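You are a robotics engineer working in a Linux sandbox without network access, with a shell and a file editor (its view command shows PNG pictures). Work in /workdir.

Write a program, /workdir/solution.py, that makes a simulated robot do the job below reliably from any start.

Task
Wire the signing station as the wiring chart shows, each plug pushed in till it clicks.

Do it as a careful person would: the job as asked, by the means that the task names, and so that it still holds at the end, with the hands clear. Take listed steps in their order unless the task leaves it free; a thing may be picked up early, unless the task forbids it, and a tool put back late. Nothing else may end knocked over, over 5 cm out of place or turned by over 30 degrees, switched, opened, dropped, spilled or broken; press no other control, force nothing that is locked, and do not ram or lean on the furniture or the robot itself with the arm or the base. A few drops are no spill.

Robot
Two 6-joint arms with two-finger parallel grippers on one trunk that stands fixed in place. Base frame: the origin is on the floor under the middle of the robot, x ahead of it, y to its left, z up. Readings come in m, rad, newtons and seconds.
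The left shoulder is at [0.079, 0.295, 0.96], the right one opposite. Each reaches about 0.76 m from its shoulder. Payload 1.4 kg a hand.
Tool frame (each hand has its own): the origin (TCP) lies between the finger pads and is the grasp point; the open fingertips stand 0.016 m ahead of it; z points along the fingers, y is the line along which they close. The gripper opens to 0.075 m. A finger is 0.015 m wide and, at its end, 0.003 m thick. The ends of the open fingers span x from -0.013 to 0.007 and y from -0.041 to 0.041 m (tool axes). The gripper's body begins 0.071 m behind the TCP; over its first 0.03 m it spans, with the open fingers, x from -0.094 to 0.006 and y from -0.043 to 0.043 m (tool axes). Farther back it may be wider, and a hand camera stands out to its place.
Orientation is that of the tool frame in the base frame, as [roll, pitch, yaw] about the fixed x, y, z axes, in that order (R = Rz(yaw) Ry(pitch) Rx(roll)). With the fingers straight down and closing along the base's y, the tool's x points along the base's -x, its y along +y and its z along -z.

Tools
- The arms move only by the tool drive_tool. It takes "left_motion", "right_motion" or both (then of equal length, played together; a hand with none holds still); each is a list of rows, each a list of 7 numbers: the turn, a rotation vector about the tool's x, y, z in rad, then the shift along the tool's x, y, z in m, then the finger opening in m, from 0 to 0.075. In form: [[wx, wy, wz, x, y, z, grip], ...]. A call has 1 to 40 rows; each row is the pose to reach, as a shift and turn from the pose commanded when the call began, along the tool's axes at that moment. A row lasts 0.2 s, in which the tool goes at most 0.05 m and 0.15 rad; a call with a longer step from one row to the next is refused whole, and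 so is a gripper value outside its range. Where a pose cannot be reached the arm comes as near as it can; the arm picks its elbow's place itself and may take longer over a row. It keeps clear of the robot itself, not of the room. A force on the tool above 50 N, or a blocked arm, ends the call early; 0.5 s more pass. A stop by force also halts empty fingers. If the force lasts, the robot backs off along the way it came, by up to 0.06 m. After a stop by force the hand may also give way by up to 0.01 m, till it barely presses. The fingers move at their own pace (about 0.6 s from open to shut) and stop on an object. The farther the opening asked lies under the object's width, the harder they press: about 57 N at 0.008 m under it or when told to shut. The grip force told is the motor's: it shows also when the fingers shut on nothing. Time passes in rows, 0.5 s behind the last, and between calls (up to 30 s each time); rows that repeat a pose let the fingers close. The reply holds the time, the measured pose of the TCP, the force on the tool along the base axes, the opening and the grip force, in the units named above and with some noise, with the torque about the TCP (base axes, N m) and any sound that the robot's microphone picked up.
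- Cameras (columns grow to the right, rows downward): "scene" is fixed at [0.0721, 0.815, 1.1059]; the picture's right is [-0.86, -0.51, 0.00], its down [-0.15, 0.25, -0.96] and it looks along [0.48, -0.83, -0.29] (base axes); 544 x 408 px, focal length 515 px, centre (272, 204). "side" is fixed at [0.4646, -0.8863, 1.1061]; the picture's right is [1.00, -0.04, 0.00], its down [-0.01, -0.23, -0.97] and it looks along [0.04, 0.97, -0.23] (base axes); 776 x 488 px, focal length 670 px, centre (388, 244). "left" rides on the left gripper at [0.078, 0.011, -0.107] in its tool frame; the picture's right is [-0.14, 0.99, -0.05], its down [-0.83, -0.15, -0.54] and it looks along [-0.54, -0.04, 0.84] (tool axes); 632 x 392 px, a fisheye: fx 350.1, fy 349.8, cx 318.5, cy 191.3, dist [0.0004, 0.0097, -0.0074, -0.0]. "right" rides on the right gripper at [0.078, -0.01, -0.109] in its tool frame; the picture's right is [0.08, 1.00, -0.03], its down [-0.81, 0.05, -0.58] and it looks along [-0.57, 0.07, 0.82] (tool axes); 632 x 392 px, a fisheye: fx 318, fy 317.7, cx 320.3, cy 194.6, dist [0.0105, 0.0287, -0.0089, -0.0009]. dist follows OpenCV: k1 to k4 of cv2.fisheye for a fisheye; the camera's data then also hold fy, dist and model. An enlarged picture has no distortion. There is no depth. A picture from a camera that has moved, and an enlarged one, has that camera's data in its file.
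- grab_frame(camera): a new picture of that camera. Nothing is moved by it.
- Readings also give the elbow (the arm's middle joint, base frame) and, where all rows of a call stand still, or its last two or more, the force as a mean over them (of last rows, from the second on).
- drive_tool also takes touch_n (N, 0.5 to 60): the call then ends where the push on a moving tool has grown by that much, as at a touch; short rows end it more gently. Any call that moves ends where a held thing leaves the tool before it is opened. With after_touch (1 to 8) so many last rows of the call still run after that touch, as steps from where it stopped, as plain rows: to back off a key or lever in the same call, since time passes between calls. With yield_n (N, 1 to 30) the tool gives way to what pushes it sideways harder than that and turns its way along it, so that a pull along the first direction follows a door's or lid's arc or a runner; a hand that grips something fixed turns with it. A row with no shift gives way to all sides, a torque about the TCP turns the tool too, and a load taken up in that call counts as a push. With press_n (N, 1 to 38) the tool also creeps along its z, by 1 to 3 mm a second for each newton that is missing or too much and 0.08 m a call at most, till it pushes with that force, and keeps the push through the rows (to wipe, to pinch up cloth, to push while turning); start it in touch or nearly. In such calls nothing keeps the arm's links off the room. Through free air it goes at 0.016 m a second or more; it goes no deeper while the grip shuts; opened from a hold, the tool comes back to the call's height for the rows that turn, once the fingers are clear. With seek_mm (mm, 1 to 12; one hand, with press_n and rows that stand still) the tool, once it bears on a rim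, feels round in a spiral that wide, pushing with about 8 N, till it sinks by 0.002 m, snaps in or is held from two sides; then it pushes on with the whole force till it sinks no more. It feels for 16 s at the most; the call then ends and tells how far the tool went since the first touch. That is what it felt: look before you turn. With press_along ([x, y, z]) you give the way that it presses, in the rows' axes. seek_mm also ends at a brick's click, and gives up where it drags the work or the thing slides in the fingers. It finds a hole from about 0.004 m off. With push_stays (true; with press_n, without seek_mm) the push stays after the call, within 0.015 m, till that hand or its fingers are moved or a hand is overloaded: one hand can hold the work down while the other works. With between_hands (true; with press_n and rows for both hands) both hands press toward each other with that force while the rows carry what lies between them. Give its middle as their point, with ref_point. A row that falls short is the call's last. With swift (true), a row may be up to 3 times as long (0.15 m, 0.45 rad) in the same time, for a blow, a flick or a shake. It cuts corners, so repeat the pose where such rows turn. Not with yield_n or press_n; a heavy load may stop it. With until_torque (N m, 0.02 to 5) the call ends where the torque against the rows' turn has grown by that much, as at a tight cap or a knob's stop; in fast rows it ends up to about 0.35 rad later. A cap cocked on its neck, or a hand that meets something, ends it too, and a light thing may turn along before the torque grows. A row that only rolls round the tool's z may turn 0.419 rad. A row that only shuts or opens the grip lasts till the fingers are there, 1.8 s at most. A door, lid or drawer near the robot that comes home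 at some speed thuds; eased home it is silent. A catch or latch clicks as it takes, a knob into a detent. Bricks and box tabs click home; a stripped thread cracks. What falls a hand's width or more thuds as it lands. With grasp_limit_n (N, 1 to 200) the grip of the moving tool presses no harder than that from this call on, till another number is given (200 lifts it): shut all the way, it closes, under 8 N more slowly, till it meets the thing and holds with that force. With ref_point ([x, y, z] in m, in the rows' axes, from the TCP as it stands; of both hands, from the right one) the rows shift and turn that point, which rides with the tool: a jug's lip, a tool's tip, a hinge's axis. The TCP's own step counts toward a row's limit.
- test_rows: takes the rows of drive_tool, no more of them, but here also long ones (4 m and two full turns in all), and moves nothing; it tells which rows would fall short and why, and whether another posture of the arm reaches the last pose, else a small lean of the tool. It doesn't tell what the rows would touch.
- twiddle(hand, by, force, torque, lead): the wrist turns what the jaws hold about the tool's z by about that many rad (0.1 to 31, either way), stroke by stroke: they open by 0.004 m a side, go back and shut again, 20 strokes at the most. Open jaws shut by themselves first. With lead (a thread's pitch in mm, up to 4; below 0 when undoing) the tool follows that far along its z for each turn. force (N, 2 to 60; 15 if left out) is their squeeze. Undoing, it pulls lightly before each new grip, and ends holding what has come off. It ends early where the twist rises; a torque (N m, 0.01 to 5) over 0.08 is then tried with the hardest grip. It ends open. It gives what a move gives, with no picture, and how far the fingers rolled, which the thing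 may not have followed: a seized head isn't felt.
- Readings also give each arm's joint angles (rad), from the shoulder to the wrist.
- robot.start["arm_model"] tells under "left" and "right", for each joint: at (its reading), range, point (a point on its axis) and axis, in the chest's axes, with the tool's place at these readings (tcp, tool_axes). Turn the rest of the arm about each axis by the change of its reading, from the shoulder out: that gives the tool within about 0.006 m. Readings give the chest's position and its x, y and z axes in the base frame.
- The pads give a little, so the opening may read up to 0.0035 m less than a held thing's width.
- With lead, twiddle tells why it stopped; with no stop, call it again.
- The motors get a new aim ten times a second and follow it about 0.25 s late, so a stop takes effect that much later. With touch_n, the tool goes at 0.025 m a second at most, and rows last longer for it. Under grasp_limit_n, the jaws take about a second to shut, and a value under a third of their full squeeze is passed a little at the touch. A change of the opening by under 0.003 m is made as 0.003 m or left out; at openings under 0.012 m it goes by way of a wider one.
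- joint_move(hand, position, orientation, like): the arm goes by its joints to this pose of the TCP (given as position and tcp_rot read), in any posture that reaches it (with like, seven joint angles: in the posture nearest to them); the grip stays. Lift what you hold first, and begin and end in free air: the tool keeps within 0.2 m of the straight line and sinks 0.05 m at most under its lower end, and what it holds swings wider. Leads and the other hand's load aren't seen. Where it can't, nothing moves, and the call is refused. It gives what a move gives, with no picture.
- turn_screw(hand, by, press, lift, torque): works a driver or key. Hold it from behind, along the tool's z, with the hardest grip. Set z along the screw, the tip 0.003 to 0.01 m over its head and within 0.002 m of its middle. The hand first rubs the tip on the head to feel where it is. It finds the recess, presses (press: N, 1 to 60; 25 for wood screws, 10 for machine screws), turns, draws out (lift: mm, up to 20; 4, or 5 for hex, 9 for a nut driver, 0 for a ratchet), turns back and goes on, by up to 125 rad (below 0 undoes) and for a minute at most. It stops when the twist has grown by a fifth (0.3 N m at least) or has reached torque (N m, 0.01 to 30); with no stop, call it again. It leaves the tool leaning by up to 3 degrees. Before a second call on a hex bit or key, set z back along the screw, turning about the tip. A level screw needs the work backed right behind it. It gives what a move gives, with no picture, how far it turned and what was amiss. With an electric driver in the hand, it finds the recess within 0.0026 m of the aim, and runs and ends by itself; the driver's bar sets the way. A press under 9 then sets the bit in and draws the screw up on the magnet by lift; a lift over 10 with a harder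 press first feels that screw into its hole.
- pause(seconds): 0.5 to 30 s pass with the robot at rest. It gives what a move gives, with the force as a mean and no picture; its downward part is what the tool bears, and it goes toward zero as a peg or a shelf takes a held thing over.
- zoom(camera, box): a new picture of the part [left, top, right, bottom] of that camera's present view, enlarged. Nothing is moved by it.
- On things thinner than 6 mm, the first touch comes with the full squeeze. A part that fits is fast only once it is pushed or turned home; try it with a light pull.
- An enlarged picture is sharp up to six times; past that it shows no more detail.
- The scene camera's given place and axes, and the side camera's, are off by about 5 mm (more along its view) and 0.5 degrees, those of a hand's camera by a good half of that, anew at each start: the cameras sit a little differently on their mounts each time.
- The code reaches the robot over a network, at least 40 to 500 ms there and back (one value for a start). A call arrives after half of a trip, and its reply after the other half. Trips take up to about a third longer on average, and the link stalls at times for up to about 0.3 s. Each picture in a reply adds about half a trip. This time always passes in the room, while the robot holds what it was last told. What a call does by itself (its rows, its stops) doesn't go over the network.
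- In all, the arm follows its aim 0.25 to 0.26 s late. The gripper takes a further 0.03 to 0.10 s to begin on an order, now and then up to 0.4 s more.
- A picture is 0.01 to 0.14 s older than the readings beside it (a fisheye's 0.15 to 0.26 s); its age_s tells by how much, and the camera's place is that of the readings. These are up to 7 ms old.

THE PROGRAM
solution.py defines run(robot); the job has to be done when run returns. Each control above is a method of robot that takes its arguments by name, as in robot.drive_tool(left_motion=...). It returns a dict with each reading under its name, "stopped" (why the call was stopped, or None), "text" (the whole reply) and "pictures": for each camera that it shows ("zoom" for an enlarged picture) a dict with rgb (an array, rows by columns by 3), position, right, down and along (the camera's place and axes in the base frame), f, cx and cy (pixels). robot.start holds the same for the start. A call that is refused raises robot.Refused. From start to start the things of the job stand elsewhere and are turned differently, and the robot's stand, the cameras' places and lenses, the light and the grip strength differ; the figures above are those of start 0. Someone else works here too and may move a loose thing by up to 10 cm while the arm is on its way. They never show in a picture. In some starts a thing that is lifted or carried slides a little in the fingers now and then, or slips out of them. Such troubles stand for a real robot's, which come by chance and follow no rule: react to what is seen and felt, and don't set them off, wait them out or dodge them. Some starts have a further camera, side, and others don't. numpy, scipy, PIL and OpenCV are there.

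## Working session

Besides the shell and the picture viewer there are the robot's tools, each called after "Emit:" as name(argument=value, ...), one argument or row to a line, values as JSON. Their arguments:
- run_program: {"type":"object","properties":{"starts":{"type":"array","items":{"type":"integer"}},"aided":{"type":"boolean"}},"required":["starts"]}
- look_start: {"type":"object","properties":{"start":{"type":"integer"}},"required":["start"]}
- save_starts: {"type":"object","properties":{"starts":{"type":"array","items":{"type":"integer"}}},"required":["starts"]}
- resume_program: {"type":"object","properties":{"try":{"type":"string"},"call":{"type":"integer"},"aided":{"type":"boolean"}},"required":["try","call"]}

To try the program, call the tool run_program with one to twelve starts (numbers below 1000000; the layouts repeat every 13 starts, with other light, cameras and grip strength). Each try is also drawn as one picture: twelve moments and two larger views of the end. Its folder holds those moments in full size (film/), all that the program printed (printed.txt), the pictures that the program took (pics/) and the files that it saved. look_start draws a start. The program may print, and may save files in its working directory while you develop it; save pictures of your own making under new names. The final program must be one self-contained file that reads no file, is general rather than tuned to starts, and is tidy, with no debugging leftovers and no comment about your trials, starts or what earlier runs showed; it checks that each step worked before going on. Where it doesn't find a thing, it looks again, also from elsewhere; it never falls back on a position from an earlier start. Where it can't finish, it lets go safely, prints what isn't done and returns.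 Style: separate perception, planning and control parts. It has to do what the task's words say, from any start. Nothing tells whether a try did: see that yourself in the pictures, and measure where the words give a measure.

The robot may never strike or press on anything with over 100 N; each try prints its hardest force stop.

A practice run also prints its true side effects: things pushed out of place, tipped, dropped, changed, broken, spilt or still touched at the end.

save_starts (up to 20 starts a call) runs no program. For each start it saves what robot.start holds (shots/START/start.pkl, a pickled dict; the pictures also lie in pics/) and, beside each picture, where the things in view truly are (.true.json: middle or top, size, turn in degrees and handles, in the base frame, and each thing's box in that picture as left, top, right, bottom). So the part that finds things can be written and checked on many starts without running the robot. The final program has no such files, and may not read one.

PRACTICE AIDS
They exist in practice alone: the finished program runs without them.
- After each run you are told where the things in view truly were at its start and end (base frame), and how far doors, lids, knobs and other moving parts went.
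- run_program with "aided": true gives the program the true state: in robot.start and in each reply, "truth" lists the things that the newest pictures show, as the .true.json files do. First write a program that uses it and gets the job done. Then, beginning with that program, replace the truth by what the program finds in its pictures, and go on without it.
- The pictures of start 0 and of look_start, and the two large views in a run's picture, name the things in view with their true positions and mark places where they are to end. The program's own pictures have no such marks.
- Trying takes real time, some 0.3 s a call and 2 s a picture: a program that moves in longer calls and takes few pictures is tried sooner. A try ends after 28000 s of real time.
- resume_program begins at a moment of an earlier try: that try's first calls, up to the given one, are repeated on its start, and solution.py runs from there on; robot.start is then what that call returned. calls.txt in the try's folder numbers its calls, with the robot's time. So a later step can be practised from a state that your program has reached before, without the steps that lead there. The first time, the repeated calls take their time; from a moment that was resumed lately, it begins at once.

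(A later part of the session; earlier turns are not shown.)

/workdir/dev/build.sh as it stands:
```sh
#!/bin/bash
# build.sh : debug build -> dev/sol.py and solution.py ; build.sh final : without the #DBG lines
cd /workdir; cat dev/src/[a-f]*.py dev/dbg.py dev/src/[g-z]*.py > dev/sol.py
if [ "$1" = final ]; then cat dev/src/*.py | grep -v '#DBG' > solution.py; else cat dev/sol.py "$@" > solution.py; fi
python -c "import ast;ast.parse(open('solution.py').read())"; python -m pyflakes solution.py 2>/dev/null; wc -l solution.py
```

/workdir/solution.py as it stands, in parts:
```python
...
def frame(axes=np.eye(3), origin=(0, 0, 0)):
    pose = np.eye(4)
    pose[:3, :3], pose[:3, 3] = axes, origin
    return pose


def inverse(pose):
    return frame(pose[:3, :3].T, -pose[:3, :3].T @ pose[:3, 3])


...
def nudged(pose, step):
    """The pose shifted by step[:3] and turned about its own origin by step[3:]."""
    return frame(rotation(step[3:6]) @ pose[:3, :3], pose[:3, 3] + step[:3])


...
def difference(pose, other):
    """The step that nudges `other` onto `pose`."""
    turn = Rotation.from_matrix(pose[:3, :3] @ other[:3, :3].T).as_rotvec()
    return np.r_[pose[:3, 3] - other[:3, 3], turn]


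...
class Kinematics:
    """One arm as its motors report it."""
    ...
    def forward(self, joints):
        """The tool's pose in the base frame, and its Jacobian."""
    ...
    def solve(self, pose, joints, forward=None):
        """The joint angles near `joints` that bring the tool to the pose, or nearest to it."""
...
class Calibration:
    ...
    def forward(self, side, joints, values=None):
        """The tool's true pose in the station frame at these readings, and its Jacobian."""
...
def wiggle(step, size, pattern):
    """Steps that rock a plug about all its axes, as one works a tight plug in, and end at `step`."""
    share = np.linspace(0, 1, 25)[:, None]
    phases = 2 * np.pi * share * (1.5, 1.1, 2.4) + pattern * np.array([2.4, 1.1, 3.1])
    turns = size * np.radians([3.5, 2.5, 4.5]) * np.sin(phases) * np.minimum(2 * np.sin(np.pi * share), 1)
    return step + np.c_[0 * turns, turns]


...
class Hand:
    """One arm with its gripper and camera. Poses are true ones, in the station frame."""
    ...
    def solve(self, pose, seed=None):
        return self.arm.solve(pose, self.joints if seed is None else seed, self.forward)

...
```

Emit:
run_program(
  starts=[400,401,402,403,404,405,406,407,408,409,410,411],
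)

```text
start 400: the program ran to its end; ended at 794 s after 415 calls; force stops 0; side effects: none; picture: runs/033_start400/film.png
truly, at the start (base frame, m): white lead middle [0.276, 0.16, 0.741]; white plug middle [0.412, 0.004, 0.744], turned -106.0 degrees; white plug middle [0.378, 0.267, 0.744], turned -114.0 degrees; yellow lead middle [0.277, 0.125, 0.742]; yellow plug middle [0.36, 0.09, 0.745], turned -86.0 degrees; yellow plug middle [0.329, 0.204, 0.745], turned -61.0 degrees; red lead middle [0.245, -0.234, 0.741]; red plug middle [0.305, -0.075, 0.744], turned -112.0 degrees; red plug middle [0.381, -0.426, 0.744], turned -120.0 degrees; blue lead middle [0.337, -0.21, 0.742]; blue plug middle [0.404, -0.177, 0.746], turned -120.0 degrees; blue plug middle [0.409, -0.242, 0.746], turned -66.0 degrees; wiring chart middle [0.747, -0.064, 0.898], turned -89.0 degrees
truly, at the end (base frame, m): white lead middle [0.362, 0.109, 0.753]; white plug middle [0.479, -0.032, 0.777], turned -90.0 degrees; white plug middle [0.479, 0.259, 0.777], turned -90.0 degrees; yellow lead middle [0.408, 0.07, 0.769]; yellow plug middle [0.478, 0.018, 0.777], turned -91.0 degrees; yellow plug middle [0.479, 0.124, 0.778], turned -90.0 degrees; red lead middle [0.363, -0.232, 0.753]; red plug middle [0.48, -0.08, 0.777], turned -90.0 degrees; red plug middle [0.48, -0.364, 0.778], turned -90.0 degrees; blue lead middle [0.409, -0.188, 0.768]; blue plug middle [0.482, -0.13, 0.778], turned -89.0 degrees; blue plug middle [0.481, -0.242, 0.778], turned -89.0 degrees
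All plugs have clicked home.

start 401: the program ran to its end; ended at 672 s after 333 calls; force stops 0; side effects: none; picture: runs/033_start401/film.png
truly, at the start (base frame, m): white lead middle [0.224, 0.285, 0.735]; white plug middle [0.321, 0.134, 0.738], turned -86.0 degrees; white plug middle [0.351, 0.381, 0.738], turned -123.0 degrees; yellow lead middle [0.328, 0.278, 0.735]; yellow plug middle [0.398, 0.245, 0.739], turned -86.0 degrees; yellow plug middle [0.406, 0.329, 0.739], turned -77.0 degrees; red lead middle [0.275, -0.13, 0.735]; red plug middle [0.35, 0.028, 0.738], turned -76.0 degrees; red plug middle [0.428, -0.241, 0.738], turned -61.0 degrees; blue lead middle [0.365, -0.084, 0.736]; blue plug middle [0.398, 0.01, 0.74], turned -48.0 degrees; blue plug middle [0.436, -0.075, 0.74], turned -25.0 degrees; water jug middle [0.637, -0.384, 0.837], turned -152.0 degrees; wiring chart middle [0.715, 0.211, 0.893], turned -74.0 degrees
truly, at the end (base frame, m): white lead middle [0.308, 0.281, 0.747]; white plug middle [0.45, 0.159, 0.773], turned -81.0 degrees; white plug middle [0.402, 0.444, 0.772], turned -80.0 degrees; yellow lead middle [0.362, 0.247, 0.765]; yellow plug middle [0.441, 0.209, 0.773], turned -81.0 degrees; yellow plug middle [0.424, 0.311, 0.773], turned -80.0 degrees; red lead middle [0.364, -0.04, 0.747]; red plug middle [0.458, 0.108, 0.772], turned -81.0 degrees; red plug middle [0.504, -0.171, 0.773], turned -79.0 degrees; blue lead middle [0.404, -0.006, 0.763]; blue plug middle [0.468, 0.059, 0.772], turned -81.0 degrees; blue plug middle [0.486, -0.049, 0.773], turned -79.0 degrees; water jug middle [0.637, -0.384, 0.837], turned -152.0 degrees
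All plugs have clicked home.

start 402: the program ran to its end; ended at 544 s after 308 calls; force stops 0; side effects: none; picture: runs/033_start402/film.png
truly, at the start (base frame, m): white lead middle [0.296, 0.126, 0.741]; white plug middle [0.451, 0.019, 0.743], turned -69.0 degrees; white plug middle [0.379, 0.277, 0.743], turned -66.0 degrees; yellow lead middle [0.357, 0.146, 0.741]; yellow plug middle [0.426, 0.115, 0.744], turned -72.0 degrees; yellow plug middle [0.427, 0.198, 0.744], turned -89.0 degrees; red lead middle [0.304, -0.139, 0.741]; red plug middle [0.415, -0.018, 0.743], turned -101.0 degrees; red plug middle [0.441, -0.269, 0.743], turned -94.0 degrees; blue lead middle [0.362, -0.168, 0.741]; blue plug middle [0.373, -0.088, 0.745], turned -51.0 degrees; blue plug middle [0.461, -0.152, 0.745], turned -62.0 degrees
truly, at the end (base frame, m): white lead middle [0.392, 0.185, 0.752]; white plug middle [0.521, 0.036, 0.775], turned -85.0 degrees; white plug middle [0.492, 0.326, 0.776], turned -84.0 degrees; yellow lead middle [0.441, 0.13, 0.77]; yellow plug middle [0.516, 0.083, 0.776], turned -84.0 degrees; yellow plug middle [0.505, 0.192, 0.776], turned -84.0 degrees; red lead middle [0.422, -0.164, 0.752]; red plug middle [0.526, -0.01, 0.775], turned -84.0 degrees; red plug middle [0.554, -0.294, 0.776], turned -85.0 degrees; blue lead middle [0.466, -0.122, 0.769]; blue plug middle [0.532, -0.057, 0.776], turned -84.0 degrees; blue plug middle [0.543, -0.171, 0.776], turned -85.0 degrees
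All plugs have clicked home.

start 403: the program ran to its end; ended at 555 s after 315 calls; force stops 0; side effects: none; picture: runs/033_start403/film.png
truly, at the start (base frame, m): white lead middle [0.279, 0.134, 0.741]; white plug middle [0.427, 0.01, 0.743], turned -74.0 degrees; white plug middle [0.336, 0.351, 0.743], turned -42.0 degrees; yellow lead middle [0.376, 0.261, 0.741]; yellow plug middle [0.425, 0.19, 0.744], turned -104.0 degrees; yellow plug middle [0.464, 0.3, 0.744], turned -97.0 degrees; red lead middle [0.358, -0.11, 0.74]; red plug middle [0.407, 0.068, 0.743], turned -65.0 degrees; red plug middle [0.525, -0.189, 0.743], turned -65.0 degrees; blue lead middle [0.413, -0.105, 0.741]; blue plug middle [0.449, -0.012, 0.745], turned -52.0 degrees; blue plug middle [0.496, -0.116, 0.745], turned -49.0 degrees
truly, at the end (base frame, m): white lead middle [0.391, 0.24, 0.752]; white plug middle [0.536, 0.12, 0.777], turned -78.0 degrees; white plug middle [0.477, 0.405, 0.777], turned -78.0 degrees; yellow lead middle [0.445, 0.206, 0.77]; yellow plug middle [0.526, 0.168, 0.777], turned -78.0 degrees; yellow plug middle [0.504, 0.273, 0.776], turned -78.0 degrees; red lead middle [0.459, -0.087, 0.752]; red plug middle [0.545, 0.073, 0.776], turned -78.0 degrees; red plug middle [0.602, -0.205, 0.776], turned -79.0 degrees; blue lead middle [0.497, -0.043, 0.768]; blue plug middle [0.557, 0.026, 0.776], turned -78.0 degrees; blue plug middle [0.579, -0.084, 0.777], turned -78.0 degrees
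All plugs have clicked home.

start 404: the program ran to its end; ended at 670 s after 349 calls; force stops 0; side effects: none; picture: runs/033_start404/film.png
truly, at the start (base frame, m): white lead middle [0.255, 0.165, 0.744]; white plug middle [0.417, 0.098, 0.747], turned -89.0 degrees; white plug middle [0.32, 0.322, 0.747], turned -73.0 degrees; yellow lead middle [0.395, 0.175, 0.745]; yellow plug middle [0.467, 0.181, 0.748], turned -34.0 degrees; yellow plug middle [0.444, 0.231, 0.748], turned -87.0 degrees; red lead middle [0.31, -0.232, 0.745]; red plug middle [0.367, -0.066, 0.748], turned -79.0 degrees; red plug middle [0.451, -0.286, 0.747], turned -39.0 degrees; blue lead middle [0.337, -0.089, 0.745]; blue plug middle [0.429, -0.057, 0.749], turned -110.0 degrees; blue plug middle [0.376, -0.178, 0.749], turned -128.0 degrees
truly, at the end (base frame, m): white lead middle [0.361, 0.17, 0.754]; white plug middle [0.492, 0.059, 0.779], turned -85.0 degrees; white plug middle [0.445, 0.344, 0.779], turned -81.0 degrees; yellow lead middle [0.407, 0.147, 0.772]; yellow plug middle [0.485, 0.104, 0.78], turned -80.0 degrees; yellow plug middle [0.467, 0.211, 0.78], turned -80.0 degrees; red lead middle [0.41, -0.147, 0.757]; red plug middle [0.501, 0.011, 0.779], turned -80.0 degrees; red plug middle [0.548, -0.27, 0.78], turned -81.0 degrees; blue lead middle [0.45, -0.109, 0.772]; blue plug middle [0.511, -0.036, 0.78], turned -80.0 degrees; blue plug middle [0.529, -0.149, 0.779], turned -80.0 degrees; tumbler middle [0.513, 0.541, 0.788], turned 145.0 degrees
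All plugs have clicked home.

start 405: the program ran to its end; ended at 620 s after 335 calls; force stops 0; side effects: none; picture: runs/033_start405/film.png
truly, at the start (base frame, m): white lead middle [0.314, 0.134, 0.752]; white plug middle [0.32, -0.049, 0.755], turned -139.0 degrees; white plug middle [0.446, 0.152, 0.755], turned -143.0 degrees; yellow lead middle [0.361, 0.065, 0.752]; yellow plug middle [0.388, -0.006, 0.755], turned -113.0 degrees; yellow plug middle [0.429, 0.041, 0.755], turned -160.0 degrees; red lead middle [0.262, -0.211, 0.752]; red plug middle [0.43, -0.128, 0.755], turned -105.0 degrees; red plug middle [0.318, -0.387, 0.755], turned -130.0 degrees; blue lead middle [0.376, -0.232, 0.753]; blue plug middle [0.456, -0.243, 0.756], turned -136.0 degrees; blue plug middle [0.402, -0.324, 0.756], turned -147.0 degrees
truly, at the end (base frame, m): white lead middle [0.405, 0.062, 0.762]; white plug middle [0.475, -0.105, 0.786], turned -103.0 degrees; white plug middle [0.534, 0.18, 0.786], turned -103.0 degrees; yellow lead middle [0.428, 0.008, 0.779]; yellow plug middle [0.484, -0.061, 0.787], turned -102.0 degrees; yellow plug middle [0.507, 0.048, 0.787], turned -102.0 degrees; red lead middle [0.323, -0.27, 0.764]; red plug middle [0.465, -0.151, 0.787], turned -102.0 degrees; red plug middle [0.406, -0.43, 0.787], turned -102.0 degrees; blue lead middle [0.375, -0.239, 0.779]; blue plug middle [0.457, -0.197, 0.787], turned -102.0 degrees; blue plug middle [0.433, -0.31, 0.787], turned -103.0 degrees
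All plugs have clicked home.

start 406: the program ran to its end; ended at 676 s after 339 calls; force stops 0; side effects: none; picture: runs/033_start406/film.png
truly, at the start (base frame, m): white lead middle [0.287, 0.313, 0.739]; white plug middle [0.444, 0.196, 0.742], turned -88.0 degrees; white plug middle [0.375, 0.437, 0.742], turned -90.0 degrees; yellow lead middle [0.35, 0.331, 0.739]; yellow plug middle [0.422, 0.302, 0.742], turned -71.0 degrees; yellow plug middle [0.417, 0.397, 0.742], turned -69.0 degrees; red lead middle [0.432, 0.011, 0.739]; red plug middle [0.541, 0.152, 0.742], turned -134.0 degrees; red plug middle [0.499, -0.139, 0.742], turned -63.0 degrees; blue lead middle [0.46, -0.012, 0.741]; blue plug middle [0.516, 0.007, 0.743], turned -120.0 degrees; blue plug middle [0.546, -0.028, 0.743], turned -68.0 degrees; toilet cleaner bottle middle [0.681, -0.33, 0.87], turned -167.0 degrees
truly, at the end (base frame, m): white lead middle [0.386, 0.3, 0.75]; white plug middle [0.533, 0.185, 0.776], turned -76.0 degrees; white plug middle [0.463, 0.466, 0.775], turned -75.0 degrees; yellow lead middle [0.439, 0.268, 0.768]; yellow plug middle [0.521, 0.233, 0.776], turned -76.0 degrees; yellow plug middle [0.496, 0.336, 0.776], turned -76.0 degrees; red lead middle [0.463, -0.03, 0.751]; red plug middle [0.545, 0.137, 0.776], turned -76.0 degrees; red plug middle [0.614, -0.138, 0.776], turned -75.0 degrees; blue lead middle [0.502, 0.017, 0.767]; blue plug middle [0.559, 0.089, 0.776], turned -76.0 degrees; blue plug middle [0.586, -0.018, 0.776], turned -75.0 degrees; tumbler middle [0.392, 0.667, 0.782], turned 18.0 degrees; toilet cleaner bottle middle [0.681, -0.33, 0.87], turned -167.0 degrees
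All plugs have clicked home.

start 407: the program ran to its end; ended at 706 s after 375 calls; force stops 0; side effects: none; picture: runs/033_start407/film.png
truly, at the start (base frame, m): white lead middle [0.271, 0.286, 0.749]; white plug middle [0.464, 0.259, 0.752], turned -60.0 degrees; white plug middle [0.296, 0.428, 0.752], turned -80.0 degrees; yellow lead middle [0.324, 0.273, 0.749]; yellow plug middle [0.403, 0.303, 0.752], turned -31.0 degrees; yellow plug middle [0.329, 0.36, 0.752], turned -39.0 degrees; red lead middle [0.297, -0.042, 0.749]; red plug middle [0.33, 0.099, 0.752], turned -92.0 degrees; red plug middle [0.484, -0.176, 0.752], turned -102.0 degrees; blue lead middle [0.385, 0.048, 0.749]; blue plug middle [0.457, 0.075, 0.753], turned -112.0 degrees; blue plug middle [0.46, 0.015, 0.753], turned -75.0 degrees
truly, at the end (base frame, m): white lead middle [0.365, 0.291, 0.761]; white plug middle [0.509, 0.178, 0.785], turned -79.0 degrees; white plug middle [0.449, 0.462, 0.785], turned -78.0 degrees; yellow lead middle [0.418, 0.264, 0.779]; yellow plug middle [0.499, 0.226, 0.785], turned -78.0 degrees; yellow plug middle [0.477, 0.33, 0.785], turned -79.0 degrees; red lead middle [0.435, -0.032, 0.761]; red plug middle [0.519, 0.13, 0.785], turned -78.0 degrees; red plug middle [0.578, -0.147, 0.785], turned -78.0 degrees; blue lead middle [0.471, 0.013, 0.777]; blue plug middle [0.531, 0.083, 0.785], turned -78.0 degrees; blue plug middle [0.554, -0.026, 0.785], turned -78.0 degrees; vacuum flask middle [0.626, 0.573, 0.879], turned 99.0 degrees
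All plugs have clicked home.

start 408: the program ran to its end; ended at 725 s after 398 calls; force stops 0; side effects: none; picture: runs/033_start408/film.png
truly, at the start (base frame, m): white lead middle [0.443, 0.164, 0.751]; white plug middle [0.468, -0.016, 0.754], turned -122.0 degrees; white plug middle [0.544, 0.257, 0.754], turned -108.0 degrees; yellow lead middle [0.337, 0.106, 0.752]; yellow plug middle [0.362, 0.021, 0.755], turned -145.0 degrees; yellow plug middle [0.415, 0.086, 0.755], turned -136.0 degrees; red lead middle [0.253, -0.175, 0.751]; red plug middle [0.442, -0.093, 0.754], turned -104.0 degrees; red plug middle [0.262, -0.369, 0.754], turned -130.0 degrees; blue lead middle [0.349, -0.241, 0.752]; blue plug middle [0.421, -0.291, 0.756], turned -163.0 degrees; blue plug middle [0.34, -0.325, 0.756], turned -145.0 degrees
truly, at the end (base frame, m): white lead middle [0.447, 0.087, 0.764]; white plug middle [0.494, -0.089, 0.787], turned -103.0 degrees; white plug middle [0.561, 0.193, 0.787], turned -102.0 degrees; yellow lead middle [0.448, 0.026, 0.78]; yellow plug middle [0.506, -0.042, 0.788], turned -103.0 degrees; yellow plug middle [0.53, 0.062, 0.788], turned -103.0 degrees; red lead middle [0.338, -0.244, 0.763]; red plug middle [0.483, -0.136, 0.788], turned -103.0 degrees; red plug middle [0.418, -0.413, 0.787], turned -104.0 degrees; blue lead middle [0.389, -0.222, 0.781]; blue plug middle [0.474, -0.185, 0.788], turned -103.0 degrees; blue plug middle [0.448, -0.293, 0.788], turned -103.0 degrees
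All plugs have clicked home.

start 409: the program ran to its end; ended at 583 s after 355 calls; force stops 0; side effects: none; picture: runs/033_start409/film.png
truly, at the start (base frame, m): white lead middle [0.212, 0.267, 0.736]; white plug middle [0.337, 0.157, 0.739], turned -68.0 degrees; white plug middle [0.31, 0.381, 0.739], turned -119.0 degrees; yellow lead middle [0.339, 0.267, 0.737]; yellow plug middle [0.417, 0.252, 0.74], turned -65.0 degrees; yellow plug middle [0.402, 0.303, 0.74], turned -102.0 degrees; red lead middle [0.323, -0.101, 0.736]; red plug middle [0.39, 0.048, 0.739], turned -80.0 degrees; red plug middle [0.492, -0.182, 0.739], turned -73.0 degrees; blue lead middle [0.371, -0.074, 0.737]; blue plug middle [0.419, 0.0, 0.741], turned -79.0 degrees; blue plug middle [0.463, -0.106, 0.741], turned -73.0 degrees
truly, at the end (base frame, m): white lead middle [0.349, 0.268, 0.749]; white plug middle [0.485, 0.147, 0.773], turned -82.0 degrees; white plug middle [0.444, 0.434, 0.774], turned -81.0 degrees; yellow lead middle [0.399, 0.238, 0.767]; yellow plug middle [0.478, 0.197, 0.774], turned -82.0 degrees; yellow plug middle [0.463, 0.3, 0.774], turned -82.0 degrees; red lead middle [0.397, -0.059, 0.749]; red plug middle [0.492, 0.098, 0.773], turned -82.0 degrees; red plug middle [0.531, -0.182, 0.774], turned -82.0 degrees; blue lead middle [0.436, -0.018, 0.766]; blue plug middle [0.501, 0.048, 0.774], turned -82.0 degrees; blue plug middle [0.516, -0.06, 0.774], turned -81.0 degrees; cream cleaner middle [0.475, 0.645, 0.841], turned -36.0 degrees
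All plugs have clicked home.

start 410: the program ran to its end; ended at 674 s after 350 calls; force stops 0; side effects: none; picture: runs/033_start410/film.png
truly, at the start (base frame, m): white lead middle [0.322, 0.365, 0.747]; white plug middle [0.338, 0.184, 0.75], turned -110.0 degrees; white plug middle [0.484, 0.415, 0.75], turned -152.0 degrees; yellow lead middle [0.355, 0.306, 0.747]; yellow plug middle [0.397, 0.239, 0.75], turned -104.0 degrees; yellow plug middle [0.448, 0.327, 0.75], turned -107.0 degrees; red lead middle [0.306, -0.072, 0.747]; red plug middle [0.402, 0.119, 0.75], turned -61.0 degrees; red plug middle [0.406, -0.154, 0.75], turned -40.0 degrees; blue lead middle [0.351, 0.026, 0.748]; blue plug middle [0.443, 0.037, 0.751], turned -121.0 degrees; blue plug middle [0.384, -0.059, 0.751], turned -119.0 degrees
truly, at the end (base frame, m): white lead middle [0.374, 0.286, 0.758]; white plug middle [0.507, 0.157, 0.782], turned -84.0 degrees; white plug middle [0.477, 0.447, 0.782], turned -84.0 degrees; yellow lead middle [0.426, 0.252, 0.777]; yellow plug middle [0.502, 0.205, 0.783], turned -84.0 degrees; yellow plug middle [0.491, 0.313, 0.783], turned -84.0 degrees; red lead middle [0.409, -0.039, 0.759]; red plug middle [0.512, 0.11, 0.783], turned -84.0 degrees; red plug middle [0.54, -0.173, 0.783], turned -84.0 degrees; blue lead middle [0.452, -0.001, 0.776]; blue plug middle [0.518, 0.062, 0.783], turned -84.0 degrees; blue plug middle [0.529, -0.05, 0.783], turned -84.0 degrees
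All plugs have clicked home.

start 411: the program ran to its end; ended at 494 s after 321 calls; force stops 0; side effects: none; picture: runs/033_start411/film.png
truly, at the start (base frame, m): white lead middle [0.271, 0.193, 0.746]; white plug middle [0.436, 0.103, 0.749], turned -98.0 degrees; white plug middle [0.35, 0.341, 0.748], turned -72.0 degrees; yellow lead middle [0.37, 0.151, 0.746]; yellow plug middle [0.419, 0.057, 0.749], turned -124.0 degrees; yellow plug middle [0.449, 0.204, 0.749], turned -98.0 degrees; red lead middle [0.261, -0.156, 0.745]; red plug middle [0.319, -0.013, 0.748], turned -76.0 degrees; red plug middle [0.44, -0.217, 0.748], turned -73.0 degrees; blue lead middle [0.362, -0.125, 0.746]; blue plug middle [0.449, -0.071, 0.75], turned -89.0 degrees; blue plug middle [0.418, -0.195, 0.75], turned -98.0 degrees
truly, at the end (base frame, m): white lead middle [0.373, 0.174, 0.757]; white plug middle [0.497, 0.043, 0.781], turned -86.0 degrees; white plug middle [0.476, 0.333, 0.781], turned -85.0 degrees; yellow lead middle [0.418, 0.14, 0.773]; yellow plug middle [0.493, 0.091, 0.781], turned -86.0 degrees; yellow plug middle [0.485, 0.198, 0.781], turned -86.0 degrees; red lead middle [0.394, -0.154, 0.757]; red plug middle [0.5, -0.005, 0.78], turned -86.0 degrees; red plug middle [0.521, -0.288, 0.781], turned -86.0 degrees; blue lead middle [0.437, -0.114, 0.773]; blue plug middle [0.506, -0.053, 0.781], turned -86.0 degrees; blue plug middle [0.513, -0.166, 0.781], turned -85.0 degrees
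All plugs have clicked home.
```

View /workdir/runs/033_start404/film.png

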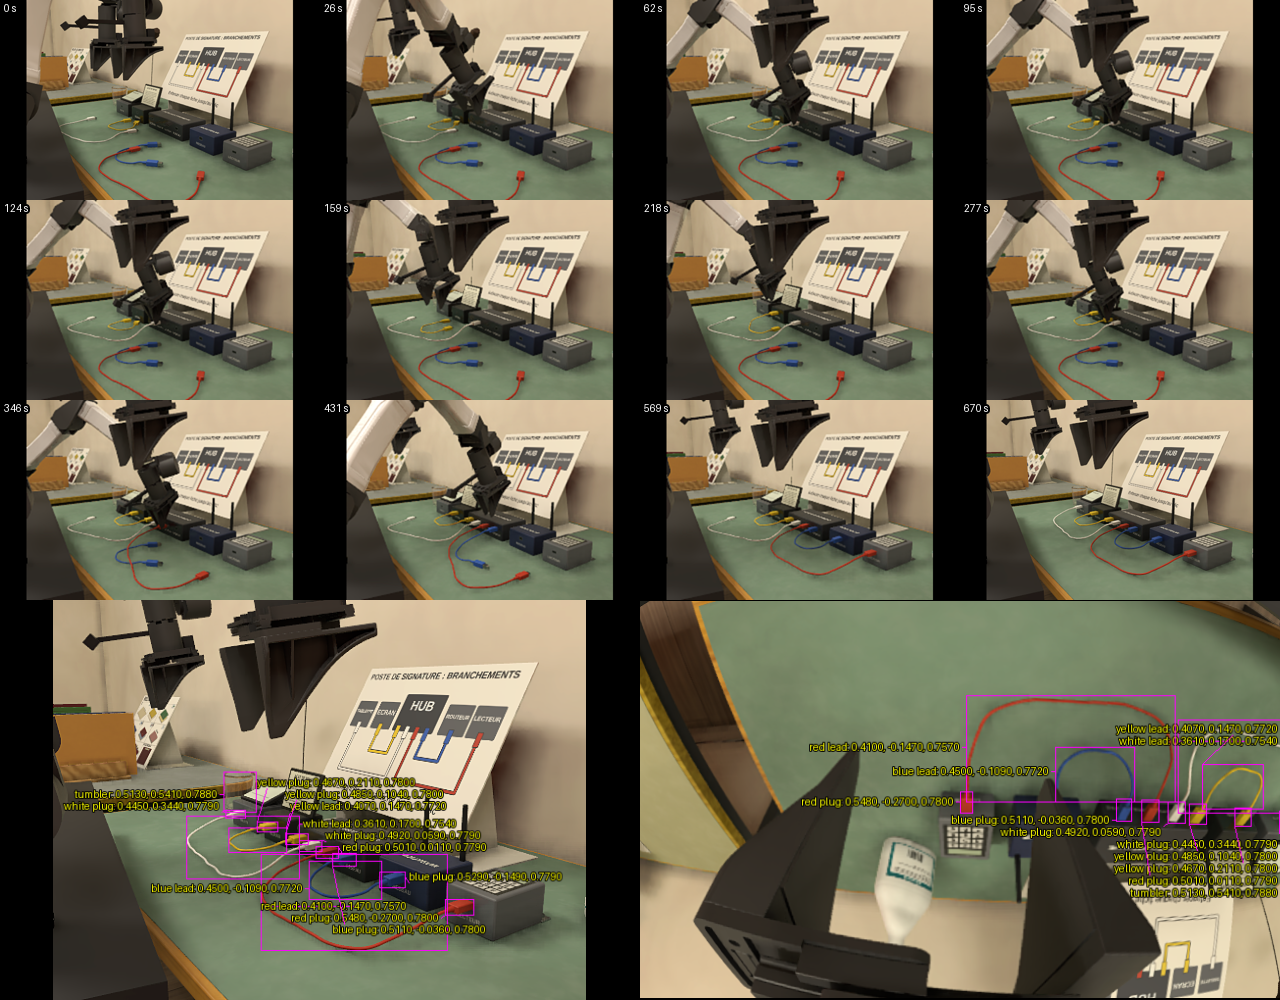

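```bash
cd /workdir; ls runs/033_start404; ls runs/033_start404/pics | grep png | tr '\n' ' ' | sed 's/_zoom.png//g'; echo; head -70 runs/033_start404/calls.txt | cut -c1-80 | paste - - - - -
```

```text
calls.txt
film
film.png
pics
printed.txt
solution.py
000_left.png 000_right.png 000_scene.png 000_side.png 004 006 009 013 015 018 020 024 027 030 033 035 039 041 044 046 049 051 059 063 079 081 085 097 099 102 105 107 110 113 115 118 120 127 134 136 138 142 144 146 149 152 154 156 158 161 163 165 172 178 182 184 188 191 193 196 198 201 203 205 207 209 216 223 226 229 231 234 237 239 241 243 245 252 259 261 264 266 268 271 274 276 278 280 282 284 286 293 299 302 305 307 309 312 314 316 318 321 327 333 337 340 342 344 347 349 351 353 356 358 360 362 368 375 377 379 381 383 385 388 390 392 
1 2.9 s drive_tool	2 5.2 s drive_tool	3 5.4 s zoom	4 8.2 s drive_tool	5 8.4 s zoom
6 11.9 s drive_tool	7 12.1 s zoom	8 16.3 s drive_tool	9 18.6 s drive_tool	10 18.8 s zoom
11 21.9 s drive_tool	12 22.2 s zoom	13 26.0 s drive_tool	14 26.2 s zoom	15 29.6 s drive_tool
16 29.9 s zoom	17 34.4 s drive_tool	18 37.3 s drive_tool	19 37.5 s zoom	20 40.5 s drive_tool
21 40.6 s zoom	22 42.1 s test_rows	23 44.8 s drive_tool	24 45.1 s zoom	25 48.4 s drive_tool
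26 48.6 s zoom	27 50.8 s drive_tool	28 51.0 s zoom	29 53.1 s drive_tool	30 55.0 s drive_tool
31 55.5 s zoom	32 58.6 s drive_tool	33 58.9 s zoom	34 62.2 s drive_tool	35 62.4 s zoom
36 65.8 s drive_tool	37 66.0 s zoom	38 69.3 s drive_tool	39 69.6 s zoom	40 72.9 s drive_tool
41 73.2 s zoom	42 75.3 s drive_tool	43 77.0 s drive_tool	44 78.7 s drive_tool	45 85.3 s drive_tool
46 87.2 s drive_tool	47 87.5 s zoom	48 94.8 s drive_tool	49 96.9 s drive_tool	50 97.1 s zoom
51 100.2 s drive_tool	52 106.9 s drive_tool	53 108.9 s drive_tool	54 115.4 s drive_tool	55 117.3 s drive_tool
56 123.9 s drive_tool	57 126.2 s drive_tool	58 128.0 s drive_tool	59 130.3 s drive_tool	60 132.0 s drive_tool
61 132.2 s zoom	62 135.1 s drive_tool	63 135.3 s zoom	64 137.3 s test_rows	65 141.7 s drive_tool
66 141.8 s zoom	67 144.1 s drive_tool	68 145.8 s drive_tool	69 147.5 s drive_tool	70 151.3 s drive_tool
```

```bash
cd /workdir; python - <<'E'
import cv2,numpy as np
ims=[cv2.resize(cv2.imread(f'runs/033_start404/pics/{n}_zoom.png'),(520,520)) for n in ('051','059','063','079','381','383')]
cv2.imwrite('v/a.png',np.vstack([np.hstack(ims[:3]),np.hstack(ims[3:])]))
E
```

```text
(no output)
```

View /workdir/v/a.png

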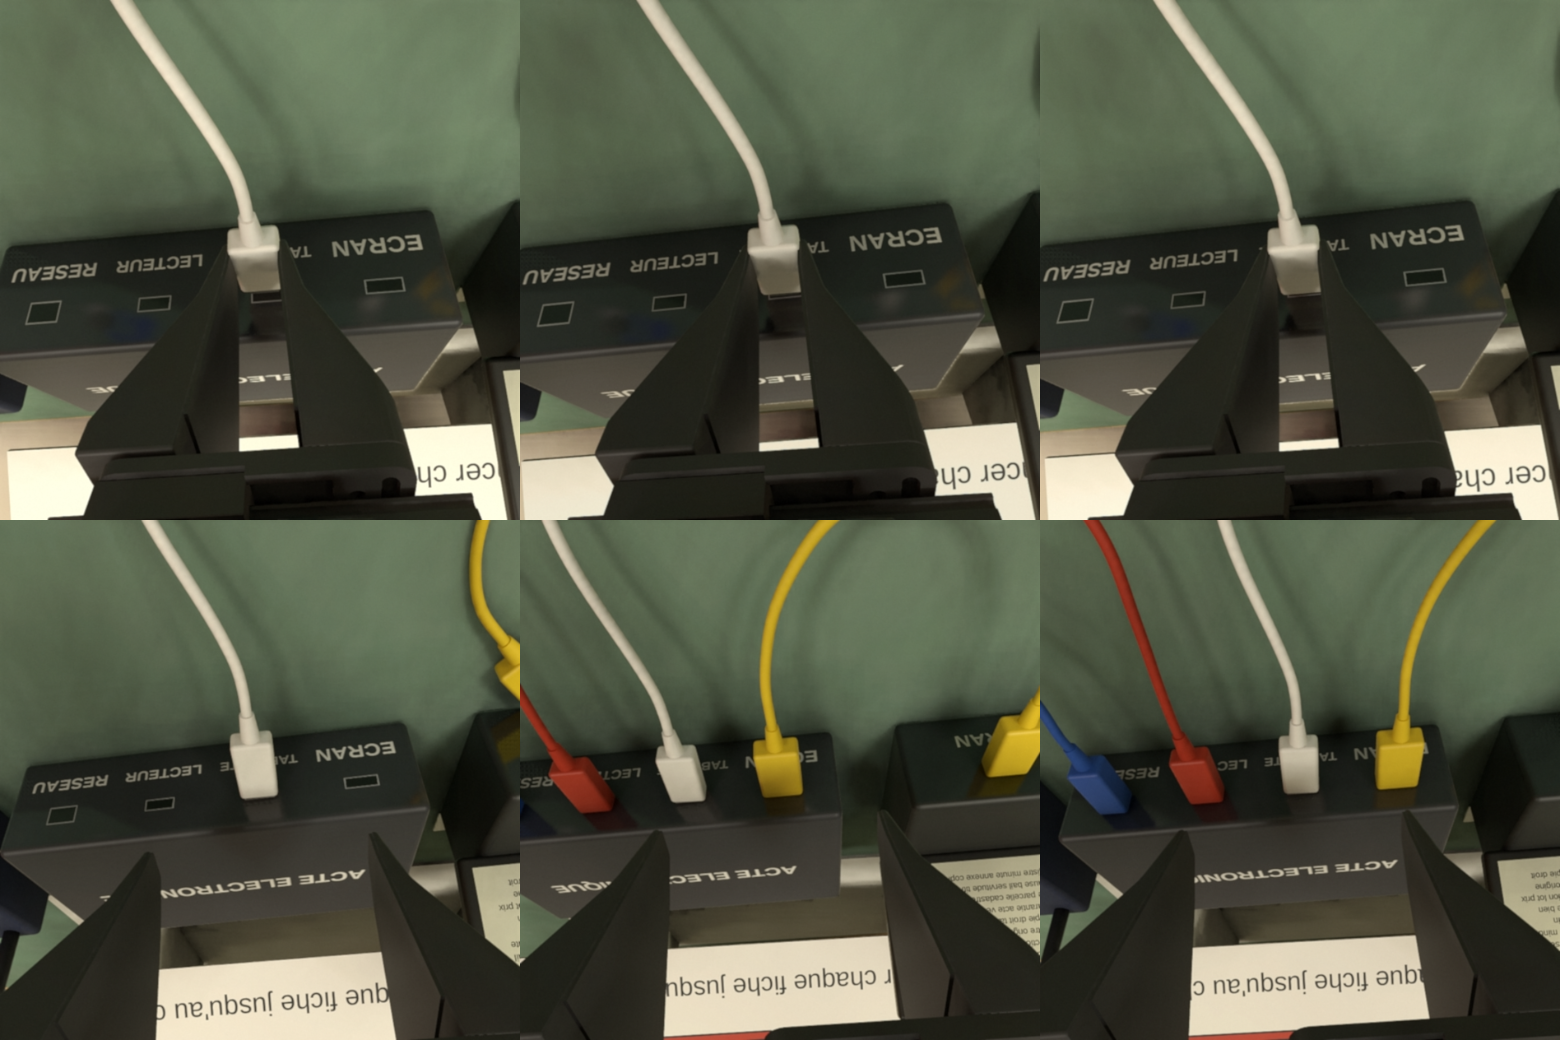

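```bash
cd /workdir; cat > dev/x_pull.py <<'E'
import numpy as np
from scipy.spatial.transform import Rotation
def run(robot):
    r=robot.pause(seconds=0.5)
    u=np.array([np.cos(.17),np.sin(.17),0]);p0=np.array(r['left_position'])
    R=Rotation.from_euler('xyz',r['left_tcp_rot']).as_matrix()
    m=robot.start['arm_model']['left'];J=[0,1,3,4,5,6]
    ax=np.array(m['axis'])[J];pt=np.array(m['point'])[J];tcp=np.array(m['tcp'])
    def fwd(q):
        T=np.eye(4)
        for a,p,t in zip(ax,pt,q):
            M=np.eye(4);M[:3,:3]=Rotation.from_rotvec(a*t).as_matrix();M[:3,3]=p-M[:3,:3]@p;T=T@M
        M=np.eye(4);M[:3,:3]=R;M[:3,3]=tcp;return T@M
    bend=np.cross(ax,tcp+.012*R[:,2]-pt)@-u/np.array([80,80,80,10,10,10])
    print('model tcp off',np.round(tcp+r['chest position']-p0,3))
    for F in range(2,20,2):
        D=np.linalg.inv(fwd(bend*(F-2)))@fwd(bend*F)
        row=[*Rotation.from_matrix(D[:3,:3]).as_rotvec().tolist(),*D[:3,3].tolist(),0.]
        r=robot.drive_tool(left_motion=[row]*5)
        d=(np.array(r['left_position'])-p0)@u
        print(F,'moved mm',round(d*1e3,1),'force',round(float(np.dot(r['left_wrist_force'],u)),1),r.get('heard'),r['stopped'])
        if d<-.014 or r['stopped']: break
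E
cp dev/x_pull.py solution.py
```

```text
(no output)
```

Emit:
resume_program(
  try="033_start404",
  call=57,
)

```text
start 404: the program ran to its end; ended at 143 s after 10 calls; force stops 0; side effects: sd white lead a is still touched; picture: runs/034_start404/film.png
truly, at the start (base frame, m): white lead middle [0.255, 0.165, 0.744]; white plug middle [0.417, 0.098, 0.747], turned -89.0 degrees; white plug middle [0.32, 0.322, 0.747], turned -73.0 degrees; yellow lead middle [0.395, 0.175, 0.745]; yellow plug middle [0.467, 0.181, 0.748], turned -34.0 degrees; yellow plug middle [0.444, 0.231, 0.748], turned -87.0 degrees; red lead middle [0.31, -0.232, 0.745]; red plug middle [0.367, -0.066, 0.748], turned -79.0 degrees; red plug middle [0.451, -0.286, 0.747], turned -39.0 degrees; blue lead middle [0.337, -0.089, 0.745]; blue plug middle [0.429, -0.057, 0.749], turned -110.0 degrees; blue plug middle [0.376, -0.178, 0.749], turned -128.0 degrees
truly, at the end (base frame, m): white lead middle [0.31, 0.134, 0.752]; white plug middle [0.491, 0.056, 0.783], turned -77.0 degrees; white plug middle [0.321, 0.321, 0.747], turned -59.0 degrees; yellow lead middle [0.395, 0.175, 0.745]; yellow plug middle [0.467, 0.181, 0.748], turned -34.0 degrees; yellow plug middle [0.444, 0.231, 0.748], turned -87.0 degrees; red lead middle [0.31, -0.232, 0.745]; red plug middle [0.367, -0.066, 0.748], turned -79.0 degrees; red plug middle [0.451, -0.286, 0.747], turned -39.0 degrees; blue lead middle [0.337, -0.089, 0.745]; blue plug middle [0.429, -0.057, 0.749], turned -110.0 degrees; blue plug middle [0.376, -0.178, 0.749], turned -128.0 degrees; wiring chart middle [0.754, 0.128, 0.916], turned -83.0 degrees
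model tcp off [-0.181  0.09   0.182]
2 moved mm -0.8 force -1.0 None None
4 moved mm -1.8 force 2.8 None None
6 moved mm -4.3 force 3.2 None None
8 moved mm -5.0 force 5.9 None None
10 moved mm -5.7 force 7.3 None None
12 moved mm -5.9 force 8.5 None None
14 moved mm -6.3 force 10.2 None None
16 moved mm -6.9 force 11.9 None None
18 moved mm -7.7 force 13.5 None None
```

Emit:
resume_program(
  try="033_start404",
  call=49,
)

```text
start 404: the program ran to its end; ended at 114 s after 10 calls; force stops 0; side effects: sd white lead a is still touched; picture: runs/035_start404/film.png
truly, at the start (base frame, m): white lead middle [0.255, 0.165, 0.744]; white plug middle [0.417, 0.098, 0.747], turned -89.0 degrees; white plug middle [0.32, 0.322, 0.747], turned -73.0 degrees; yellow lead middle [0.395, 0.175, 0.745]; yellow plug middle [0.467, 0.181, 0.748], turned -34.0 degrees; yellow plug middle [0.444, 0.231, 0.748], turned -87.0 degrees; red lead middle [0.31, -0.232, 0.745]; red plug middle [0.367, -0.066, 0.748], turned -79.0 degrees; red plug middle [0.451, -0.286, 0.747], turned -39.0 degrees; blue lead middle [0.337, -0.089, 0.745]; blue plug middle [0.429, -0.057, 0.749], turned -110.0 degrees; blue plug middle [0.376, -0.178, 0.749], turned -128.0 degrees
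truly, at the end (base frame, m): white lead middle [0.311, 0.132, 0.757]; white plug middle [0.489, 0.056, 0.787], turned -78.0 degrees; white plug middle [0.321, 0.321, 0.747], turned -58.0 degrees; yellow lead middle [0.395, 0.175, 0.745]; yellow plug middle [0.467, 0.181, 0.748], turned -34.0 degrees; yellow plug middle [0.444, 0.231, 0.748], turned -87.0 degrees; red lead middle [0.31, -0.232, 0.745]; red plug middle [0.367, -0.066, 0.748], turned -79.0 degrees; red plug middle [0.451, -0.286, 0.747], turned -39.0 degrees; blue lead middle [0.337, -0.089, 0.745]; blue plug middle [0.429, -0.057, 0.749], turned -110.0 degrees; blue plug middle [0.376, -0.178, 0.749], turned -128.0 degrees; wiring chart middle [0.754, 0.128, 0.916], turned -83.0 degrees
model tcp off [-0.178  0.091  0.18 ]
2 moved mm -1.4 force -1.3 None None
4 moved mm -2.9 force 2.1 None None
6 moved mm -4.5 force 3.2 None None
8 moved mm -5.2 force 5.8 None None
10 moved mm -5.9 force 7.3 None None
12 moved mm -6.3 force 9.3 None None
14 moved mm -6.5 force 10.5 None None
16 moved mm -7.1 force 11.1 None None
18 moved mm -7.5 force 13.5 None None
```

```bash
cd /workdir; dev/build.sh final; cmp solution.py dev/final_033.py && echo restored
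```

```text
1647 solution.py
restored
```

```bash
cd /workdir; cat > dev/x_pull.py <<'E'

def run(robot):
    r=robot.pause(seconds=0.5);arm=Kinematics(robot.start,'left')
    u=np.array([np.cos(.17),np.sin(.17),0]);p0=np.array(r['left_position']);q=np.array(r['left_joint angles'])[arm.JOINTS]
    P,J=arm.forward(q);print('model off',np.round(P[:3,3]-p0,3))
    point=P[:3,:3].T@(.028*u)+.013*Z
    bend=J.T@np.r_[-u,np.cross(P[:3,:3]@point,-u)]/Hand.STIFFNESS;cmd=P
    for k,F in enumerate((3,4,5,6,7,8,10,12,14)):
        aims=[arm.solve(nudged(P@frame(origin=point),s)@frame(origin=-point),q)+bend*F for s in wiggle(np.zeros(6),.7,k)]
        rows=[difference(inverse(cmd)@arm.forward(a)[0],np.eye(4)) for a in aims+[aims[-1]]*3]
        r=robot.drive_tool(left_motion=[[*s[3:].tolist(),*s[:3].tolist(),0.] for s in rows]);cmd=arm.forward(aims[-1])[0]
        d=(np.array(r['left_position'])-p0)@u
        print(F,'moved mm',round(d*1e3,1),'force',round(float(np.dot(r['left_wrist_force'],u)),1),r.get('heard'),r['stopped'])
        if d<-.014 or r['stopped']: break
E
cat dev/final_033.py dev/x_pull.py > solution.py
```

```text
(no output)
```

Emit:
resume_program(
  try="033_start404",
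  call=57,
)

```text
start 404: the program ran to its end; ended at 185 s after 10 calls; force stops 0; side effects: sd white lead a is still touched; picture: runs/036_start404/film.png
truly, at the start (base frame, m): white lead middle [0.255, 0.165, 0.744]; white plug middle [0.417, 0.098, 0.747], turned -89.0 degrees; white plug middle [0.32, 0.322, 0.747], turned -73.0 degrees; yellow lead middle [0.395, 0.175, 0.745]; yellow plug middle [0.467, 0.181, 0.748], turned -34.0 degrees; yellow plug middle [0.444, 0.231, 0.748], turned -87.0 degrees; red lead middle [0.31, -0.232, 0.745]; red plug middle [0.367, -0.066, 0.748], turned -79.0 degrees; red plug middle [0.451, -0.286, 0.747], turned -39.0 degrees; blue lead middle [0.337, -0.089, 0.745]; blue plug middle [0.429, -0.057, 0.749], turned -110.0 degrees; blue plug middle [0.376, -0.178, 0.749], turned -128.0 degrees
truly, at the end (base frame, m): white lead middle [0.308, 0.135, 0.749]; white plug middle [0.491, 0.057, 0.779], turned -81.0 degrees; white plug middle [0.321, 0.321, 0.747], turned -60.0 degrees; yellow lead middle [0.395, 0.175, 0.745]; yellow plug middle [0.467, 0.181, 0.748], turned -34.0 degrees; yellow plug middle [0.444, 0.231, 0.748], turned -87.0 degrees; red lead middle [0.31, -0.232, 0.745]; red plug middle [0.367, -0.066, 0.748], turned -79.0 degrees; red plug middle [0.451, -0.286, 0.747], turned -39.0 degrees; blue lead middle [0.337, -0.089, 0.745]; blue plug middle [0.429, -0.057, 0.749], turned -110.0 degrees; blue plug middle [0.376, -0.178, 0.749], turned -128.0 degrees; wiring chart middle [0.754, 0.128, 0.916], turned -83.0 degrees
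model off [ 0.  0. -0.]
3 moved mm -2.5 force 0.7 None None
4 moved mm -2.9 force 3.0 None None
5 moved mm -3.2 force 2.9 None None
6 moved mm -4.6 force 2.8 None None
7 moved mm -6.3 force 2.1 None None
8 moved mm -6.7 force 3.1 None None
10 moved mm -7.1 force 4.5 None None
12 moved mm -8.4 force 9.4 None None
14 moved mm -8.9 force 11.3 None None
```

Emit:
resume_program(
  try="033_start404",
  call=49,
)

```text
start 404: the program ran to its end; ended at 155 s after 10 calls; force stops 0; side effects: sd white lead a is still touched; picture: runs/037_start404/film.png
truly, at the start (base frame, m): white lead middle [0.255, 0.165, 0.744]; white plug middle [0.417, 0.098, 0.747], turned -89.0 degrees; white plug middle [0.32, 0.322, 0.747], turned -73.0 degrees; yellow lead middle [0.395, 0.175, 0.745]; yellow plug middle [0.467, 0.181, 0.748], turned -34.0 degrees; yellow plug middle [0.444, 0.231, 0.748], turned -87.0 degrees; red lead middle [0.31, -0.232, 0.745]; red plug middle [0.367, -0.066, 0.748], turned -79.0 degrees; red plug middle [0.451, -0.286, 0.747], turned -39.0 degrees; blue lead middle [0.337, -0.089, 0.745]; blue plug middle [0.429, -0.057, 0.749], turned -110.0 degrees; blue plug middle [0.376, -0.178, 0.749], turned -128.0 degrees
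truly, at the end (base frame, m): white lead middle [0.257, 0.134, 0.746]; white plug middle [0.397, 0.064, 0.751], turned -85.0 degrees; white plug middle [0.321, 0.321, 0.747], turned -59.0 degrees; yellow lead middle [0.395, 0.175, 0.745]; yellow plug middle [0.467, 0.181, 0.748], turned -34.0 degrees; yellow plug middle [0.444, 0.231, 0.748], turned -87.0 degrees; red lead middle [0.31, -0.232, 0.745]; red plug middle [0.367, -0.066, 0.748], turned -79.0 degrees; red plug middle [0.451, -0.286, 0.747], turned -39.0 degrees; blue lead middle [0.337, -0.089, 0.745]; blue plug middle [0.429, -0.057, 0.749], turned -110.0 degrees; blue plug middle [0.376, -0.178, 0.749], turned -128.0 degrees; wiring chart middle [0.754, 0.128, 0.916], turned -83.0 degrees
model off [-0.     0.    -0.001]
3 moved mm -2.2 force 1.1 None None
4 moved mm -3.6 force 1.6 None None
5 moved mm -3.8 force 3.6 None None
6 moved mm -5.3 force 3.8 None None
7 moved mm -6.9 force 3.4 None None
8 moved mm -7.5 force 3.2 None None
10 moved mm -8.3 force 6.6 None None
12 moved mm -9.3 force 9.4 None None
14 moved mm -88.0 force 1.9 None None
```

```bash
cd /workdir; dev/build.sh final; cmp solution.py dev/final_033.py && echo restored
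```

```text
1647 solution.py
restored
```

```bash
cd /workdir; sed -i 's/enumerate((3,4,5,6,7,8,10,12,14))/enumerate((6,8,10,12,12,13,13,14,14,14,14,14)*(r["left_finger_gap"]<.03))/' dev/x_pull.py; cat dev/final_033.py dev/x_pull.py > solution.py
```

```text
(no output)
```

Emit:
resume_program(
  try="033_start404",
  call=55,
)

```text
start 404: the program crashed; ended at 119 s after 2 calls; force stops 0; side effects: sd white lead a is still touched; picture: runs/038_start404/film.png
truly, at the start (base frame, m): white lead middle [0.255, 0.165, 0.744]; white plug middle [0.417, 0.098, 0.747], turned -89.0 degrees; white plug middle [0.32, 0.322, 0.747], turned -73.0 degrees; yellow lead middle [0.395, 0.175, 0.745]; yellow plug middle [0.467, 0.181, 0.748], turned -34.0 degrees; yellow plug middle [0.444, 0.231, 0.748], turned -87.0 degrees; red lead middle [0.31, -0.232, 0.745]; red plug middle [0.367, -0.066, 0.748], turned -79.0 degrees; red plug middle [0.451, -0.286, 0.747], turned -39.0 degrees; blue lead middle [0.337, -0.089, 0.745]; blue plug middle [0.429, -0.057, 0.749], turned -110.0 degrees; blue plug middle [0.376, -0.178, 0.749], turned -128.0 degrees
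truly, at the end (base frame, m): white lead middle [0.307, 0.136, 0.75]; white plug middle [0.491, 0.057, 0.779], turned -81.0 degrees; white plug middle [0.321, 0.321, 0.747], turned -60.0 degrees; yellow lead middle [0.395, 0.175, 0.745]; yellow plug middle [0.467, 0.181, 0.748], turned -34.0 degrees; yellow plug middle [0.444, 0.231, 0.748], turned -87.0 degrees; red lead middle [0.31, -0.232, 0.745]; red plug middle [0.367, -0.066, 0.748], turned -79.0 degrees; red plug middle [0.451, -0.286, 0.747], turned -39.0 degrees; blue lead middle [0.337, -0.089, 0.745]; blue plug middle [0.429, -0.057, 0.749], turned -110.0 degrees; blue plug middle [0.376, -0.178, 0.749], turned -128.0 degrees; wiring chart middle [0.754, 0.128, 0.916], turned -83.0 degrees
model off [-0.001 -0.    -0.   ]
Traceback (most recent call last):
  File "solution.py", line 1658, in run
    r=robot.drive_tool(left_motion=[[*s[3:].tolist(),*s[:3].tolist(),0.] for s in rows]);cmd=arm.forward(aims[-1])[0]
Refused: row 1 steps farther than a row can; nothing moved
```

Emit:
resume_program(
  try="033_start404",
  call=57,
)

```text
start 404: the program crashed; ended at 128 s after 2 calls; force stops 0; side effects: sd white lead a is still touched; picture: runs/039_start404/film.png
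truly, at the start (base frame, m): white lead middle [0.255, 0.165, 0.744]; white plug middle [0.417, 0.098, 0.747], turned -89.0 degrees; white plug middle [0.32, 0.322, 0.747], turned -73.0 degrees; yellow lead middle [0.395, 0.175, 0.745]; yellow plug middle [0.467, 0.181, 0.748], turned -34.0 degrees; yellow plug middle [0.444, 0.231, 0.748], turned -87.0 degrees; red lead middle [0.31, -0.232, 0.745]; red plug middle [0.367, -0.066, 0.748], turned -79.0 degrees; red plug middle [0.451, -0.286, 0.747], turned -39.0 degrees; blue lead middle [0.337, -0.089, 0.745]; blue plug middle [0.429, -0.057, 0.749], turned -110.0 degrees; blue plug middle [0.376, -0.178, 0.749], turned -128.0 degrees
truly, at the end (base frame, m): white lead middle [0.308, 0.136, 0.749]; white plug middle [0.492, 0.058, 0.778], turned -82.0 degrees; white plug middle [0.321, 0.321, 0.747], turned -60.0 degrees; yellow lead middle [0.395, 0.175, 0.745]; yellow plug middle [0.467, 0.181, 0.748], turned -34.0 degrees; yellow plug middle [0.444, 0.231, 0.748], turned -87.0 degrees; red lead middle [0.31, -0.232, 0.745]; red plug middle [0.367, -0.066, 0.748], turned -79.0 degrees; red plug middle [0.451, -0.286, 0.747], turned -39.0 degrees; blue lead middle [0.337, -0.089, 0.745]; blue plug middle [0.429, -0.057, 0.749], turned -110.0 degrees; blue plug middle [0.376, -0.178, 0.749], turned -128.0 degrees; wiring chart middle [0.754, 0.128, 0.916], turned -83.0 degrees
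model off [ 0.  0. -0.]
Traceback (most recent call last):
  File "solution.py", line 1658, in run
    r=robot.drive_tool(left_motion=[[*s[3:].tolist(),*s[:3].tolist(),0.] for s in rows]);cmd=arm.forward(aims[-1])[0]
Refused: row 1 steps farther than a row can; nothing moved
```

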